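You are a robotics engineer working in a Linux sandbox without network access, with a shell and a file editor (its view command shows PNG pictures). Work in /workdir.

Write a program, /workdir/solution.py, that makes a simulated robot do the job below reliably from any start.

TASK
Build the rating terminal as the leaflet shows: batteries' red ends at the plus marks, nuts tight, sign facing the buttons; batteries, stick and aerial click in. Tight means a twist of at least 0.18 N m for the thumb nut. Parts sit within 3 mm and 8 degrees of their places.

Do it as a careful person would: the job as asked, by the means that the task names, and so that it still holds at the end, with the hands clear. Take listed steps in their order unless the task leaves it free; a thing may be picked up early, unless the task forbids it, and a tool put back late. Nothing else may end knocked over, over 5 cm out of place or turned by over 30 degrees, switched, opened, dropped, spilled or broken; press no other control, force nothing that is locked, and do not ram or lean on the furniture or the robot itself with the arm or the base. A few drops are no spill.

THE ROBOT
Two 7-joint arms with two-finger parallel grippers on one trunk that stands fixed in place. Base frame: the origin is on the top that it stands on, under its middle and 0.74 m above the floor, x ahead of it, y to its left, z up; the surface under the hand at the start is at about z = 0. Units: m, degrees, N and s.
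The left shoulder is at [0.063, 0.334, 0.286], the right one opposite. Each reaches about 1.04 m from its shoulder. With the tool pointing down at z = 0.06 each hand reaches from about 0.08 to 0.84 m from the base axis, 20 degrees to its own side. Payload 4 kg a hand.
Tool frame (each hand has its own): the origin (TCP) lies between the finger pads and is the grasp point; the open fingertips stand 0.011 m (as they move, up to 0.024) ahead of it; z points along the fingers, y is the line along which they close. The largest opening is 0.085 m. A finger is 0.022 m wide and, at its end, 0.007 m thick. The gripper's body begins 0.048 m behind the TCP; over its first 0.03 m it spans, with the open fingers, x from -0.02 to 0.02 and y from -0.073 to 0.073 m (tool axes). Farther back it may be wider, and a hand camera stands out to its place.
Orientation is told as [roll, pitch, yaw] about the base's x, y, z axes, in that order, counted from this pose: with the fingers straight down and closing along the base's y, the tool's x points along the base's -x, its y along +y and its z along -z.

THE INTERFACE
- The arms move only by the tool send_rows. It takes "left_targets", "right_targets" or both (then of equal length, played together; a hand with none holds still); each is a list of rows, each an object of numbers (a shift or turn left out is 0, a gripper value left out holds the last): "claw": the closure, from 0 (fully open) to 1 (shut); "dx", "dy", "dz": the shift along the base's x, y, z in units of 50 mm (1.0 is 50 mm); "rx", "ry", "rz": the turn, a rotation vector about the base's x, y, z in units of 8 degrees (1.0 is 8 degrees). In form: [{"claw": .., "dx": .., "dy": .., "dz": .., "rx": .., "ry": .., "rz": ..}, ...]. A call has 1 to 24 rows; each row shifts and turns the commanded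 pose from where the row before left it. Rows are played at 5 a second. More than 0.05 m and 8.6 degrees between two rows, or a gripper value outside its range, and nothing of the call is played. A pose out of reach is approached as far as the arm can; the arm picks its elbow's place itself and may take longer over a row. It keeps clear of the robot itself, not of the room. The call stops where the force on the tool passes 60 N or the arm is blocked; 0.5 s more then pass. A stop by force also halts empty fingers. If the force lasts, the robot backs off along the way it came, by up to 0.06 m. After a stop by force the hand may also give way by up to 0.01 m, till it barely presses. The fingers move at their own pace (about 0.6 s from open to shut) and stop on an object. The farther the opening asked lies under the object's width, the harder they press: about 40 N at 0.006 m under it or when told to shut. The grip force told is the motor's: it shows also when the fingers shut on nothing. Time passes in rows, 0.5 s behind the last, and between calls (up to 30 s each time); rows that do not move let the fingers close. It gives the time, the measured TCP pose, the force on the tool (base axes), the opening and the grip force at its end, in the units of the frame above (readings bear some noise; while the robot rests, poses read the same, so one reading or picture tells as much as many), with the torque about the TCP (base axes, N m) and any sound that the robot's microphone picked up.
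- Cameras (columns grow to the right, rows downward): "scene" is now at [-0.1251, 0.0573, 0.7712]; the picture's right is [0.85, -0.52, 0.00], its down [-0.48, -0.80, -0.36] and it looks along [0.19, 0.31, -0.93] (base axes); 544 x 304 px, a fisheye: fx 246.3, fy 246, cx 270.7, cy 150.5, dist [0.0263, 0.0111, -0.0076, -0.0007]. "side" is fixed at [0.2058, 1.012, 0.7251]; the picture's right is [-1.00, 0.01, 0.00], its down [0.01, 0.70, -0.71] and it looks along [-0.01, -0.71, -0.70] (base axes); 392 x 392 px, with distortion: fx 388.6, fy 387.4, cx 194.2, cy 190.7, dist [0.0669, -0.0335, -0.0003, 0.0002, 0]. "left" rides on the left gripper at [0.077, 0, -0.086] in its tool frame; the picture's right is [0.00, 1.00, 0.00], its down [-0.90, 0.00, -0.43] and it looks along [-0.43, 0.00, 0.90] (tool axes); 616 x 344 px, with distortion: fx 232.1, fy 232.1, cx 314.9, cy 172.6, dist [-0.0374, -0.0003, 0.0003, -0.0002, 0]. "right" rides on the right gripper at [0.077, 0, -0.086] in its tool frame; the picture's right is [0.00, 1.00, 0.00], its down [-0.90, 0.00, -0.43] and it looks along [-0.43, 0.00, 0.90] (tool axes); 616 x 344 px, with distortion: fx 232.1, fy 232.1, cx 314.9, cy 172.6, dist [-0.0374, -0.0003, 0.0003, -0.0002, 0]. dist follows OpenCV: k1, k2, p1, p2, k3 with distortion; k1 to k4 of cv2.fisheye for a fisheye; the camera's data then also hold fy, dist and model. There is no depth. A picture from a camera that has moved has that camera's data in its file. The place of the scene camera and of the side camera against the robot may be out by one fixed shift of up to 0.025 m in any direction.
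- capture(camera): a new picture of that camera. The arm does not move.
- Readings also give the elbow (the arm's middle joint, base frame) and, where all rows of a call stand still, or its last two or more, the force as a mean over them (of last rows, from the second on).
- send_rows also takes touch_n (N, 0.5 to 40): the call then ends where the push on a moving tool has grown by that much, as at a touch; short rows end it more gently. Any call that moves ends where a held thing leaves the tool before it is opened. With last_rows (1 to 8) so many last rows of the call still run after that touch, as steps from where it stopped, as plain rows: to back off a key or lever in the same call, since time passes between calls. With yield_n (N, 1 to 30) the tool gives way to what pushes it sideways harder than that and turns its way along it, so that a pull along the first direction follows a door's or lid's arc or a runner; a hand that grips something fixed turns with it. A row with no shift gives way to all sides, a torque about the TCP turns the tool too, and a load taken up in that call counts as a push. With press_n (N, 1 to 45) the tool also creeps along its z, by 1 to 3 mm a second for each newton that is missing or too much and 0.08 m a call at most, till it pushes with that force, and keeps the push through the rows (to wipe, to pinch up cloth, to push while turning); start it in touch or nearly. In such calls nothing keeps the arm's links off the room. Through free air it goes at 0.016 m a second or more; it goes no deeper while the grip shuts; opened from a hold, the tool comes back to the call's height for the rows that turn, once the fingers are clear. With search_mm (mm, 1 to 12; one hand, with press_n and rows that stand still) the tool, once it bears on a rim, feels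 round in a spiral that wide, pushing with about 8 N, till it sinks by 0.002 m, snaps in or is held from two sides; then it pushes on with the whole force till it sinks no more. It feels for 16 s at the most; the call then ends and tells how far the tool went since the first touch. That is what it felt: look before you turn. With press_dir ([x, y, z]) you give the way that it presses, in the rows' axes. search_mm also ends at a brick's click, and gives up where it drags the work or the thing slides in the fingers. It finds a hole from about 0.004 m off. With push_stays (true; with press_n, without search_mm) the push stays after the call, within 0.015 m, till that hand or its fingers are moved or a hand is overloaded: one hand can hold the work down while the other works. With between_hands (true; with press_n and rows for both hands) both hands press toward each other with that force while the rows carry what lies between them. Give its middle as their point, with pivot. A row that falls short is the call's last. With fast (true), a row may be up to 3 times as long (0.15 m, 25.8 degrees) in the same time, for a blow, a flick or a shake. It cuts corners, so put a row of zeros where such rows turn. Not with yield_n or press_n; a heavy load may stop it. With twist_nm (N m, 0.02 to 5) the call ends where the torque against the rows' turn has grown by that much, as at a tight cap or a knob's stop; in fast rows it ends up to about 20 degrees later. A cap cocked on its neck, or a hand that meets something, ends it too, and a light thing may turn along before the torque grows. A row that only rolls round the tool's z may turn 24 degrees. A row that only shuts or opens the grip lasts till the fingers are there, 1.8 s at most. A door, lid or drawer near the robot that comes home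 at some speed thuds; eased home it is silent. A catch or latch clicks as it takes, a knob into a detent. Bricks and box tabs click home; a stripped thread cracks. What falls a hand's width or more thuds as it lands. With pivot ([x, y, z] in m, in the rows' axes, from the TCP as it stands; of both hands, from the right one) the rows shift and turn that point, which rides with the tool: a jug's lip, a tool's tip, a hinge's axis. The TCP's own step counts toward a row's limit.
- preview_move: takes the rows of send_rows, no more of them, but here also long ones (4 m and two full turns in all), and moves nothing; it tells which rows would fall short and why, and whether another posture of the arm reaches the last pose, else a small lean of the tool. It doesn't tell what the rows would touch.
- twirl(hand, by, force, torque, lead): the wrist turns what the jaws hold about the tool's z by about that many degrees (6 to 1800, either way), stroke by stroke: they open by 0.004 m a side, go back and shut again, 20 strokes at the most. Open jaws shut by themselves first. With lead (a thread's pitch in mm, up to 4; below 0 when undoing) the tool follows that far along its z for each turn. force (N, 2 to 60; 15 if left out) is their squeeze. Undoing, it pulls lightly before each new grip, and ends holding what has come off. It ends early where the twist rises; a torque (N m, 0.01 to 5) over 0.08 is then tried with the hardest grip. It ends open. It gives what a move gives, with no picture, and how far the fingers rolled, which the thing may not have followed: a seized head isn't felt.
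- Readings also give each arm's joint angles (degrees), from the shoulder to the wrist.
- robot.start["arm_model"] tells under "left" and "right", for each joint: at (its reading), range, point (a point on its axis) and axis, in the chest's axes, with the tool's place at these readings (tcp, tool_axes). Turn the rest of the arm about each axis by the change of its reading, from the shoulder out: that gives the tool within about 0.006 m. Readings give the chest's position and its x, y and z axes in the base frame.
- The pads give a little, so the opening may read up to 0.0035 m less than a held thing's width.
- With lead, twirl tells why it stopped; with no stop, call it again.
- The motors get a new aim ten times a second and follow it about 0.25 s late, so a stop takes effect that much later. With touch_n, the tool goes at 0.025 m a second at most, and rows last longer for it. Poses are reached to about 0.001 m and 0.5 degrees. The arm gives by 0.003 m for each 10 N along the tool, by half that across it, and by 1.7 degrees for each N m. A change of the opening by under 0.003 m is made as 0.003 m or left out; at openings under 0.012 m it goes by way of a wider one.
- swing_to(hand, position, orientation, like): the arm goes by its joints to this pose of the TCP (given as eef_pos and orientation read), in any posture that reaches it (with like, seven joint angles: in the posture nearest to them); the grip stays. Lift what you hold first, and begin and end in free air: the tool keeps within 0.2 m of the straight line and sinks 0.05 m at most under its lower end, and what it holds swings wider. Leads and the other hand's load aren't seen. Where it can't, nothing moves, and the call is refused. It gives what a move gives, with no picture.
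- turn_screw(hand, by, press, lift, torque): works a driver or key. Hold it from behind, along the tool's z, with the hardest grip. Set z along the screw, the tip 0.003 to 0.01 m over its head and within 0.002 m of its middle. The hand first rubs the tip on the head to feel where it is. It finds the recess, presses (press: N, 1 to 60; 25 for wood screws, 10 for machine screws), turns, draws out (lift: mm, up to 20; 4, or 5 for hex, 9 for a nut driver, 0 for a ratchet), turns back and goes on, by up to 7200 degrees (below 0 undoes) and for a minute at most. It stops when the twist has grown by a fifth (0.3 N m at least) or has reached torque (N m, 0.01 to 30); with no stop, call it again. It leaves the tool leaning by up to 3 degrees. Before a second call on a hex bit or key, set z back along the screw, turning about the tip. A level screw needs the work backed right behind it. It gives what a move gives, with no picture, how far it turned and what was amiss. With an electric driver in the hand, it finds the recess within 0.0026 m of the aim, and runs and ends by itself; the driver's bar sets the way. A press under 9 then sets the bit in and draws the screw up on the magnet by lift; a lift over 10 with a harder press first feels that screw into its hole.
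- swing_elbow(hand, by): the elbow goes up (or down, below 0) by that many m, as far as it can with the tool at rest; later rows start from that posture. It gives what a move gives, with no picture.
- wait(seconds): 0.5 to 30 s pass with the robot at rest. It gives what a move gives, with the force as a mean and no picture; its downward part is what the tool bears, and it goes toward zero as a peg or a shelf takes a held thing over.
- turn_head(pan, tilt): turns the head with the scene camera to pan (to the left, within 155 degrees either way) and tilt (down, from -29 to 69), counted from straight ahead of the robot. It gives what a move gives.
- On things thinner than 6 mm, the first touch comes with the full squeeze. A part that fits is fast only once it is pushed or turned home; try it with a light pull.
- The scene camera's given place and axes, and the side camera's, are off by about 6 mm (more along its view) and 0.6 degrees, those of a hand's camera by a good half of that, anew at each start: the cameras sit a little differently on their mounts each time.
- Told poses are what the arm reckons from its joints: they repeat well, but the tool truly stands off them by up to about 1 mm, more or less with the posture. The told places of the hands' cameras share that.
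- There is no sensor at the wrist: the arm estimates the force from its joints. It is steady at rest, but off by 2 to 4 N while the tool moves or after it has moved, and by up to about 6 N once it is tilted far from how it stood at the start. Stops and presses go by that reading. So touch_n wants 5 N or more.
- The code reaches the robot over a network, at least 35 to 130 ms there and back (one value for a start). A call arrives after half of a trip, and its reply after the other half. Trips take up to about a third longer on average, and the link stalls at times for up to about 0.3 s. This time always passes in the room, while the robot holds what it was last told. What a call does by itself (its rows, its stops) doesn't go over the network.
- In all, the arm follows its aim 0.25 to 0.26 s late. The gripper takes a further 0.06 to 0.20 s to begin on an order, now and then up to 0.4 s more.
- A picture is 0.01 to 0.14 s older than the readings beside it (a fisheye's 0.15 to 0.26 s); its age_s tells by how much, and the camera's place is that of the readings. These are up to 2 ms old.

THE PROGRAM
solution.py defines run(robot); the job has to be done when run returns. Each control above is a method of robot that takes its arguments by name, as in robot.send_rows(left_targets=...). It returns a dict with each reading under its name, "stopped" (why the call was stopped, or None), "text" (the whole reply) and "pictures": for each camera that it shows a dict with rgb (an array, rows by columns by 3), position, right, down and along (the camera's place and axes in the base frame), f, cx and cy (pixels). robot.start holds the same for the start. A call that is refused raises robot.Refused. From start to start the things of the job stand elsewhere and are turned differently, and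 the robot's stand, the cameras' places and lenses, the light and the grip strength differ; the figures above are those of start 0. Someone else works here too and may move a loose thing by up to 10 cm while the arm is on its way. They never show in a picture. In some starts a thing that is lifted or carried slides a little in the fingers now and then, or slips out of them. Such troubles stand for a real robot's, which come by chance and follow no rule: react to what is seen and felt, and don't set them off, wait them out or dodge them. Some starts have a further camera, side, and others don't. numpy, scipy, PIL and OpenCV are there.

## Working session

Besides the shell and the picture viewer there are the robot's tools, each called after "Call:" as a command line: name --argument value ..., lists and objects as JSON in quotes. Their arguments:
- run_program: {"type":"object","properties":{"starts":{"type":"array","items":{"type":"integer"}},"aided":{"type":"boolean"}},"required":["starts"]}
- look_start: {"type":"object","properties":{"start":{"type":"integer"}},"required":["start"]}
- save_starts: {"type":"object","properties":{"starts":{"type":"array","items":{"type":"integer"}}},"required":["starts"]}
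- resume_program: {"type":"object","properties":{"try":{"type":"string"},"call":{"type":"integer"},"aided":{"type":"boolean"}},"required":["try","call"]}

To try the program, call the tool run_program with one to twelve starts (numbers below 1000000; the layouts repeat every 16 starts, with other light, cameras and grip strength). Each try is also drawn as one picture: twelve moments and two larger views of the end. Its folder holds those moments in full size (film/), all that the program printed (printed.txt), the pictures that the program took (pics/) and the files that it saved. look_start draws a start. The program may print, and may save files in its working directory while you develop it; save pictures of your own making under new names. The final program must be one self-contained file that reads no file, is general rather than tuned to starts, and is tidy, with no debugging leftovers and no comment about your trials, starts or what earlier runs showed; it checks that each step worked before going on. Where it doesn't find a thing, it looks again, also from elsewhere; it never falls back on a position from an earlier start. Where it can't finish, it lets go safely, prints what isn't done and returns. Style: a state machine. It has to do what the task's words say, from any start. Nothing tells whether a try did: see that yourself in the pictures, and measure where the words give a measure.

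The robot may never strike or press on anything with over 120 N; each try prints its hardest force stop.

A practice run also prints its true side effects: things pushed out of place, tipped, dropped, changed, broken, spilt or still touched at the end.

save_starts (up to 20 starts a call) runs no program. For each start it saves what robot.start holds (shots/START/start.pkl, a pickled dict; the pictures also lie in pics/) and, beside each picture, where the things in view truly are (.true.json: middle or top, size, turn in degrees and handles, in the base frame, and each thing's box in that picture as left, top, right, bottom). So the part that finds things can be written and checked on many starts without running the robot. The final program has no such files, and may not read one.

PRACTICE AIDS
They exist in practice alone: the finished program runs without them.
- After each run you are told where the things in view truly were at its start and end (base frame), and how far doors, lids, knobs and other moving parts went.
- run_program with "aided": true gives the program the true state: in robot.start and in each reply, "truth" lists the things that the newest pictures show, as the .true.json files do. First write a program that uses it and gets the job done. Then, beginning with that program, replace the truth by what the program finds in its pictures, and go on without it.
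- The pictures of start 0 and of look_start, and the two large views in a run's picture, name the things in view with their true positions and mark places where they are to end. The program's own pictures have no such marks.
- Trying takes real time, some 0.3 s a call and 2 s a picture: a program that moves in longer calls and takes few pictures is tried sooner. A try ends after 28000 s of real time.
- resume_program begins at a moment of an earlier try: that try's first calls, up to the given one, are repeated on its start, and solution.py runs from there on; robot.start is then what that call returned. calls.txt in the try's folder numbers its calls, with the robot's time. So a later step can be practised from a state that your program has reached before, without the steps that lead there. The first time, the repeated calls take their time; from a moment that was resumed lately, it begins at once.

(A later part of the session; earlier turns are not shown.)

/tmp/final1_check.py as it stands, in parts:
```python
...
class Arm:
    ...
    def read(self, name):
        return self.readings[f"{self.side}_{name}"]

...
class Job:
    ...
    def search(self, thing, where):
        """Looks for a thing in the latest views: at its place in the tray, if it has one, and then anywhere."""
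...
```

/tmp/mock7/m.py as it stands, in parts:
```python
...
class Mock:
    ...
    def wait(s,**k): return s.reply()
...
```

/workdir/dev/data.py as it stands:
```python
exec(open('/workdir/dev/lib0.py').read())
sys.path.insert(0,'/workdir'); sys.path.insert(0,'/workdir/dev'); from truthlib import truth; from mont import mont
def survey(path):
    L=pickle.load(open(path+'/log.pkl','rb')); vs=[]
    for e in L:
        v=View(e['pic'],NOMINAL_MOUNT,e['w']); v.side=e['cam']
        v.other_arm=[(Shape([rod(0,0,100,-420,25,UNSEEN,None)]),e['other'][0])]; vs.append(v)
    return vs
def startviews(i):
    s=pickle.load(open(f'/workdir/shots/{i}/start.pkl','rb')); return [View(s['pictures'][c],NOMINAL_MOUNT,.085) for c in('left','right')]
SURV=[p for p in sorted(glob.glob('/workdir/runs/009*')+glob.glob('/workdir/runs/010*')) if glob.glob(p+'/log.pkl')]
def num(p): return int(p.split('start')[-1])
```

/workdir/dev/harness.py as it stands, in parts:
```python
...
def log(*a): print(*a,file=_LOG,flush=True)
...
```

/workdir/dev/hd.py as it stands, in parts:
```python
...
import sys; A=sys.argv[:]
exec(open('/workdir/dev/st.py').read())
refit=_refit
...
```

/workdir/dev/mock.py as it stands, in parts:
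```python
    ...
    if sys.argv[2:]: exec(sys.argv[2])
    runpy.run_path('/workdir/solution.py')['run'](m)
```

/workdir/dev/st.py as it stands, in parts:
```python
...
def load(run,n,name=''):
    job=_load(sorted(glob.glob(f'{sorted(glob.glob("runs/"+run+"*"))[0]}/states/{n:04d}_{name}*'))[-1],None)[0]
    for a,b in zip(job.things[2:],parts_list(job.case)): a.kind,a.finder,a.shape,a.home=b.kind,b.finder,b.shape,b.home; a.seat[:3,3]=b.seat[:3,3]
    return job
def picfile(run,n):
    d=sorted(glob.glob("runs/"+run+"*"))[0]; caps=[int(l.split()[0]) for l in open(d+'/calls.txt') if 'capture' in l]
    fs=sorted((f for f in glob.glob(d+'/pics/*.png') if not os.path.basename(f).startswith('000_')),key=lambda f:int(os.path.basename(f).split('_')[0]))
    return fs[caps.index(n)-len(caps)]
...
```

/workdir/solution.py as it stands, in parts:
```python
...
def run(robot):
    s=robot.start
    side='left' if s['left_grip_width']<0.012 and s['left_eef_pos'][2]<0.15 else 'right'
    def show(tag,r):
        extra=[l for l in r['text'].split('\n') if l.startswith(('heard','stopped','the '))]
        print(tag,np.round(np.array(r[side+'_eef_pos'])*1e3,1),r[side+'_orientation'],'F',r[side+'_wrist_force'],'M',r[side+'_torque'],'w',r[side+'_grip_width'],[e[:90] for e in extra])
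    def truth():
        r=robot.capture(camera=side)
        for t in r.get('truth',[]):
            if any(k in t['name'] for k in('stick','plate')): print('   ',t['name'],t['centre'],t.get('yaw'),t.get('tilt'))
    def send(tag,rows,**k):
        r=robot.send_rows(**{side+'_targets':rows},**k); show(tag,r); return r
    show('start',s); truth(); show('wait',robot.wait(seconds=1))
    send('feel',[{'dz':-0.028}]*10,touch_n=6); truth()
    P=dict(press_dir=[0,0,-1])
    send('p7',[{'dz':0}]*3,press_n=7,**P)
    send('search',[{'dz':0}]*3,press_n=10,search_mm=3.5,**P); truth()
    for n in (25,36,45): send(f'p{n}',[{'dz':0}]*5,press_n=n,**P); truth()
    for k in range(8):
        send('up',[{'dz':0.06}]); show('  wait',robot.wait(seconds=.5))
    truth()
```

Call:
resume_program --try "048_start117" --call 633 --aided true

```text
start 117: the program ran to its end; ended at 1281 s after 30 calls; force stops 0; side effects: rt stick is still touched; picture: runs/049_start117/film.png
truly, at the start (base frame, m): terminal case middle [0.32, 0.218, 0.022], turned 73.0 degrees; switch board middle [0.348, 0.581, 0.02], turned -76.0 degrees; face plate middle [0.225, 0.551, 0.024], turned -76.0 degrees; one-star button middle [0.215, -0.125, 0.02], turned -90.0 degrees; two-star button middle [0.121, 0.106, 0.015], turned 30.0 degrees; three-star button middle [0.287, -0.288, 0.015], turned -73.0 degrees; four-star button middle [0.173, -0.033, 0.015], turned 96.0 degrees; five-star button middle [0.126, -0.088, 0.015], turned 70.0 degrees; counter sign middle [0.38, -0.075, 0.05], turned -90.0 degrees; battery middle [0.123, -0.212, 0.007], turned 158.0 degrees; battery middle [0.302, 0.021, 0.019], turned 41.0 degrees; battery middle [0.455, -0.143, 0.007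], turned 129.0 degrees; thumb nut middle [0.346, -0.056, 0.019], turned 29.0 degrees; thumb nut middle [0.291, -0.222, 0.007], turned -170.0 degrees; memory stick middle [0.37, 0.015, 0.025], turned -90.0 degrees; aerial middle [0.37, -0.165, 0.052], turned -90.0 degrees
truly, at the end (base frame, m): terminal case middle [0.319, 0.218, 0.026], turned 73.0 degrees; switch board middle [0.351, 0.208, 0.02], turned -107.0 degrees; face plate middle [0.32, 0.218, 0.044], turned 73.0 degrees; one-star button middle [0.327, 0.127, 0.034], turned -47.0 degrees; two-star button middle [0.339, 0.168, 0.034], turned 75.0 degrees; three-star button middle [0.352, 0.208, 0.034], turned -14.0 degrees; four-star button middle [0.364, 0.248, 0.033], turned 39.0 degrees; five-star button middle [0.377, 0.288, 0.033], turned -173.0 degrees; counter sign middle [0.377, -0.064, 0.05], turned -89.0 degrees; battery middle [0.304, 0.293, 0.025], turned 73.0 degrees; battery middle [0.265, 0.165, 0.025], turned 72.0 degrees; battery middle [0.284, 0.229, 0.025], turned 71.0 degrees; thumb nut middle [0.252, 0.121, 0.047], turned 54.0 degrees; thumb nut middle [0.319, 0.336, 0.047], turned 130.0 degrees; memory stick middle [0.257, 0.168, 0.068], turned 73.0 degrees; aerial middle [0.37, -0.154, 0.052], turned -89.0 degrees
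he left tool went since the first touch: [0.0, 0.003, -0.0019]', 'stopped in row 3 (left hand): it sank and bears again, or is held from two sides; the comm']
    face plate [0.319, 0.218, 0.04] 74.0 0
    memory stick [0.256, 0.168, 0.066] 73.0 4
p25 [256.4 168.8  84.2] [0.1, -3.3, -106.7] F [-2.7, 3.4, 19.7] M [0.12, -0.21, -0.01] w 0.0088 ['heard: snap']
    face plate [0.319, 0.218, 0.04] 74.0 0
    memory stick [0.256, 0.168, 0.06] 73.0 4
p36 [256.4 168.8  84.2] [0.2, -3.3, -106.8] F [-5.2, 1.6, 36.2] M [0.22, -0.14, -0.03] w 0.0088 []
    face plate [0.319, 0.218, 0.04] 74.0 0
    memory stick [0.256, 0.168, 0.06] 73.0 4
p45 [256.4 168.8  84.2] [0.2, -3.3, -106.8] F [-6.6, 1.8, 45.8] M [0.27, -0.12, -0.04] w 0.0088 []
    face plate [0.319, 0.218, 0.04] 74.0 0
    memory stick [0.256, 0.168, 0.06] 73.0 4
up [256.4 168.8  84.2] [0.2, -3.3, -106.8] F [-5.9, 2.8, 37.9] M [0.04, -0.27, -0.01] w 0.0088 []
  wait [256.4 168.8  84.2] [0.3, -3.3, -106.8] F [-6.0, 2.9, 37.8] M [0.06, -0.31, -0.01] w 0.0088 []
up [256.4 168.8  84.2] [0.2, -3.3, -106.8] F [-4.5, 2.8, 28.2] M [0.01, -0.31, -0.01] w 0.0088 []
  wait [256.4 168.8  84.2] [0.2, -3.3, -106.8] F [-4.2, 2.7, 28.0] M [0.01, -0.27, -0.01] w 0.0088 []
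up [256.4 168.8  84.2] [0.2, -3.3, -106.8] F [-3.4, 2.4, 18.4] M [-0.02, -0.39, 0.0] w 0.0088 []
  wait [256.4 168.8  84.2] [0.2, -3.3, -106.8] F [-3.2, 2.4, 18.3] M [-0.03, -0.36, -0.01] w 0.0088 []
up [256.4 168.8  84.2] [0.2, -3.3, -106.8] F [-1.7, 2.0, 8.5] M [-0.09, -0.39, -0.01] w 0.0088 []
  wait [256.4 168.8  84.2] [0.2, -3.3, -106.8] F [-1.7, 2.0, 8.5] M [-0.09, -0.38, 0.0] w 0.0088 []
up [256.3 168.8  84.2] [0.3, -3.3, -106.8] F [-0.5, 1.1, -1.8] M [-0.16, -0.44, 0.0] w 0.0088 []
  wait [256.3 168.8  84.2] [0.3, -3.3, -106.8] F [-0.3, 1.0, -2.4] M [-0.15, -0.39, 0.0] w 0.0088 []
up [256.2 169.1  85.4] [0.3, -3.2, -106.7] F [0.3, 2.1, -9.5] M [-0.15, -0.48, 0.0] w 0.0088 []
  wait [256.4 168.9  85.7] [0.3, -3.2, -106.8] F [0.2, 2.2, -9.3] M [-0.13, -0.47, 0.01] w 0.0088 []
up [257.2 169.2  88.4] [0.3, -3.1, -106.8] F [3.0, 0.5, -13.0] M [0.14, -0.06, 0.02] w 0.0088 []
  wait [256.9 169.3  88.2] [0.3, -3.1, -106.8] F [3.1, 0.7, -12.9] M [0.15, -0.07, 0.03] w 0.0088 []
up [257.1 169.5  91.6] [0.4, -3.0, -106.7] F [4.4, 3.7, -12.1] M [0.18, -0.28, 0.03] w 0.0088 []
  wait [257.  169.5  91.5] [0.4, -3.0, -106.7] F [4.3, 3.4, -12.0] M [0.19, -0.27, 0.03] w 0.0088 []
    face plate [0.32, 0.218, 0.044] 73.0 4
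    memory stick [0.257, 0.168, 0.068] 73.0 4
```

```bash
cd /workdir; head -c 1500 runs/049_start117/printed.txt; python - <<'E'
s=open('/workdir/solution.py').read()
i=s.index("    send('feel'"); j=s.index("    for k in range(8)")
open('/workdir/solution.py','w').write(s[:i]+s[j:].replace('range(8)','range(9)').replace("send('up',[{'dz':0.06}]); show('  wait',robot.wait(seconds=.5))","send('up',[{'dz':0.06}])"))
E
```

```text
start [256.5 166.4  94.7] [-0.4, -1.7, -106.7] F [-1.4, 0.8, -0.5] M [-0.18, -0.51, 0.06] w 0.0088 []
    face plate [0.319, 0.217, 0.04] 74.0 0
    memory stick [0.256, 0.166, 0.071] 73.0 3
wait [256.5 166.3  94.8] [-0.4, -1.7, -106.7] F [-1.6, 0.6, -0.4] M [-0.16, -0.54, 0.05] w 0.0088 []
feel [256.8 166.4  91.6] [-0.4, -1.7, -106.7] F [1.5, 0.5, -1.3] M [0.03, -0.23, 0.22] w 0.0088 ['stopped in row 5 (left hand): the force on the tool changed by as much as was asked; the c']
    face plate [0.319, 0.217, 0.04] 74.0 0
    memory stick [0.256, 0.166, 0.068] 73.0 3
p7 [256.7 166.4  91.5] [-0.3, -1.7, -106.7] F [1.6, 2.2, 7.9] M [0.07, -0.21, 0.22] w 0.0088 []
search [256.5 169.2  89.7] [0.2, -3.2, -106.8] F [-0.1, 1.5, -2.3] M [0.14, -0.15, -0.03] w 0.0088 ['the left tool went since the first touch: [0.0, 0.003, -0.0019]', 'stopped in row 3 (left hand): it sank and bears again, or is held from two sides; the comm']
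    face plate [0.319, 0.218, 0.04] 74.0 0
    memory stick [0.256, 0.168, 0.066] 73.0 4
p25 [256.4 168.8  84.2] [0.1, -3.3, -106.7] F [-2.7, 3.4, 19.7] M [0.12, -0.21, -0.01] w 0.0088 ['heard: snap']
    face plate [0.319, 0.218, 0.04] 74.0 0
    memory stick [0.256, 0.168, 0.06] 73.0 4
p36 [256.4 168.8  84.2] [0.2, -3.3, -106.8] F [-5.2, 1.6, 36.2] M [0.22, -0.14, -0.03] w 0.0088 []
    face plate [0.319, 0.218, 0.04] 74.0 0
    memory stick [0.256, 0.168, 0.06] 73.0 4
p45 [256.4 168.8  84.2] [0.2, -3.3, -106.8] F [-6.6, 1.8, 45.8] M [0.27, -0.12, -0.04] w 0.0088
```

Call:
resume_program --try "048_start117" --call 639 --aided true

```text
start 117: the program ran to its end; ended at 1271 s after 12 calls; force stops 0; side effects: rt stick is still touched; picture: runs/050_start117/film.png
truly, at the start (base frame, m): terminal case middle [0.32, 0.218, 0.022], turned 73.0 degrees; switch board middle [0.348, 0.581, 0.02], turned -76.0 degrees; face plate middle [0.225, 0.551, 0.024], turned -76.0 degrees; one-star button middle [0.215, -0.125, 0.02], turned -90.0 degrees; two-star button middle [0.121, 0.106, 0.015], turned 30.0 degrees; three-star button middle [0.287, -0.288, 0.015], turned -73.0 degrees; four-star button middle [0.173, -0.033, 0.015], turned 96.0 degrees; five-star button middle [0.126, -0.088, 0.015], turned 70.0 degrees; counter sign middle [0.38, -0.075, 0.05], turned -90.0 degrees; battery middle [0.123, -0.212, 0.007], turned 158.0 degrees; battery middle [0.302, 0.021, 0.019], turned 41.0 degrees; battery middle [0.455, -0.143, 0.007], turned 129.0 degrees; thumb nut middle [0.346, -0.056, 0.019], turned 29.0 degrees; thumb nut middle [0.291, -0.222, 0.007], turned -170.0 degrees; memory stick middle [0.37, 0.015, 0.025], turned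 -90.0 degrees; aerial middle [0.37, -0.165, 0.052], turned -90.0 degrees
truly, at the end (base frame, m): terminal case middle [0.318, 0.218, 0.027], turned 72.0 degrees; face plate middle [0.32, 0.218, 0.045], turned 73.0 degrees; one-star button middle [0.326, 0.128, 0.036], turned -47.0 degrees; two-star button middle [0.338, 0.168, 0.035], turned 74.0 degrees; three-star button middle [0.351, 0.208, 0.035], turned -14.0 degrees; four-star button middle [0.363, 0.248, 0.034], turned 39.0 degrees; counter sign middle [0.377, -0.064, 0.05], turned -89.0 degrees; thumb nut middle [0.251, 0.121, 0.05], turned 53.0 degrees; thumb nut middle [0.319, 0.337, 0.048], turned 129.0 degrees; memory stick middle [0.257, 0.17, 0.07], turned 74.0 degrees; aerial middle [0.37, -0.154, 0.052], turned -89.0 degrees; parts holder middle [0.293, -0.066, 0.015], turned -89.0 degrees; leaflet middle [0.552, 0.253, 0.133], turned -88.0 degrees; plate rest middle [0.265, 0.561, 0.007], turned -76.0 degrees
start [256.9 169.9  84.9] [0.3, -4.5, -106.4] F [-6.2, 3.1, 44.7] M [-0.29, -0.16, 0.13] w 0.0088 []
    face plate [0.319, 0.218, 0.04] 74.0 0
    memory stick [0.256, 0.168, 0.061] 74.0 6
    plate rest [0.265, 0.561, 0.007] -76.0 0
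wait [256.9 169.9  84.8] [0.3, -4.4, -106.4] F [-6.3, 2.8, 44.5] M [-0.27, -0.18, 0.14] w 0.0088 []
up [256.9 169.9  84.8] [0.3, -4.4, -106.4] F [-5.4, 2.7, 34.6] M [-0.2, -0.26, 0.19] w 0.0088 []
up [256.9 170.   84.7] [0.3, -4.6, -106.4] F [-3.0, 3.1, 24.3] M [-0.41, -0.18, 0.15] w 0.0088 ['heard: snap']
up [256.9 169.9  84.7] [0.3, -4.5, -106.4] F [-2.0, 2.7, 14.9] M [-0.43, -0.26, 0.15] w 0.0088 []
up [256.8 169.9  84.7] [0.3, -4.4, -106.4] F [-0.6, 2.0, 5.2] M [-0.41, -0.31, 0.15] w 0.0088 []
up [256.8 169.8  84.7] [0.3, -4.4, -106.4] F [0.7, 1.6, -4.7] M [-0.45, -0.34, 0.15] w 0.0088 []
up [256.2 170.2  85.8] [0.2, -4.2, -106.4] F [2.2, 3.1, -12.5] M [-0.09, -0.05, 0.01] w 0.0088 []
up [257.2 170.1  88.9] [0.4, -4.2, -106.4] F [0.2, 1.8, -12.8] M [-0.09, -0.54, 0.09] w 0.0088 []
up [257.1 170.7  91.7] [0.4, -4.0, -106.4] F [3.2, 2.6, -13.7] M [0.02, -0.24, 0.13] w 0.0088 []
up [256.7 171.2  94.3] [0.4, -4.1, -106.4] F [3.7, 2.7, -14.0] M [-0.06, -0.46, 0.06] w 0.0088 []
    face plate [0.32, 0.218, 0.045] 73.0 4
    memory stick [0.257, 0.17, 0.07] 74.0 5
    plate rest [0.265, 0.561, 0.007] -76.0 0
```

```bash
cd /workdir; cat > /tmp/c.py <<'E'
import sys; A=sys.argv[:]
exec(open('/workdir/dev/st.py').read())
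run=A[1]; t0,t1=float(A[2]),float(A[3])
caps=[(int(l.split()[0]),float(l.split()[1])) for l in open('runs/'+run+'/calls.txt') if 'capture' in l]
caps=[c for c in caps if t0<c[1]<t1]; print(len(caps))
if len(caps)>30: caps=[caps[int(i)] for i in np.linspace(0,len(caps)-1,30)]
ims=[]
for n,t in caps:
    f=picfile(run,n); im=cv2.resize(cv2.imread(f),None,fx=.5,fy=.5,interpolation=cv2.INTER_AREA); p=json.load(open(f[:-3]+'json'))
    cv2.putText(im,f'{n} {t:.0f}s {f.split("_")[-1][0]} z{p["position"][2]:.2f}',(3,14),0,.5,(255,0,255),1); ims.append(im)
ims+=[ims[0]*0]*(-len(ims)%5)
cv2.imwrite(A[4],np.vstack([np.hstack(ims[i:i+5]) for i in range(0,len(ims),5)]))
E
cp /tmp/c.py dev/sheet.py; python dev/sheet.py 048_start117 1405 1660 /tmp/t.png; python - <<'E'
import glob,re,numpy as np
v=[]
for f in glob.glob('/workdir/runs/04[3467]_*/log.txt'):
    for l in open(f):
        m=re.search(r"'touch_n': 9\} z \S+ F \[(\S+), (\S+), (\S+)\]",l)
        if m and 'TOUCH' not in l: v.append(float(m.group(3)))
print(len(v),np.percentile(v,[0,.2,1,5,50,95,100]))
E
```

```text
28
1269 [-4.7    -3.7928 -3.     -2.      0.4     2.6     7.    ]
```

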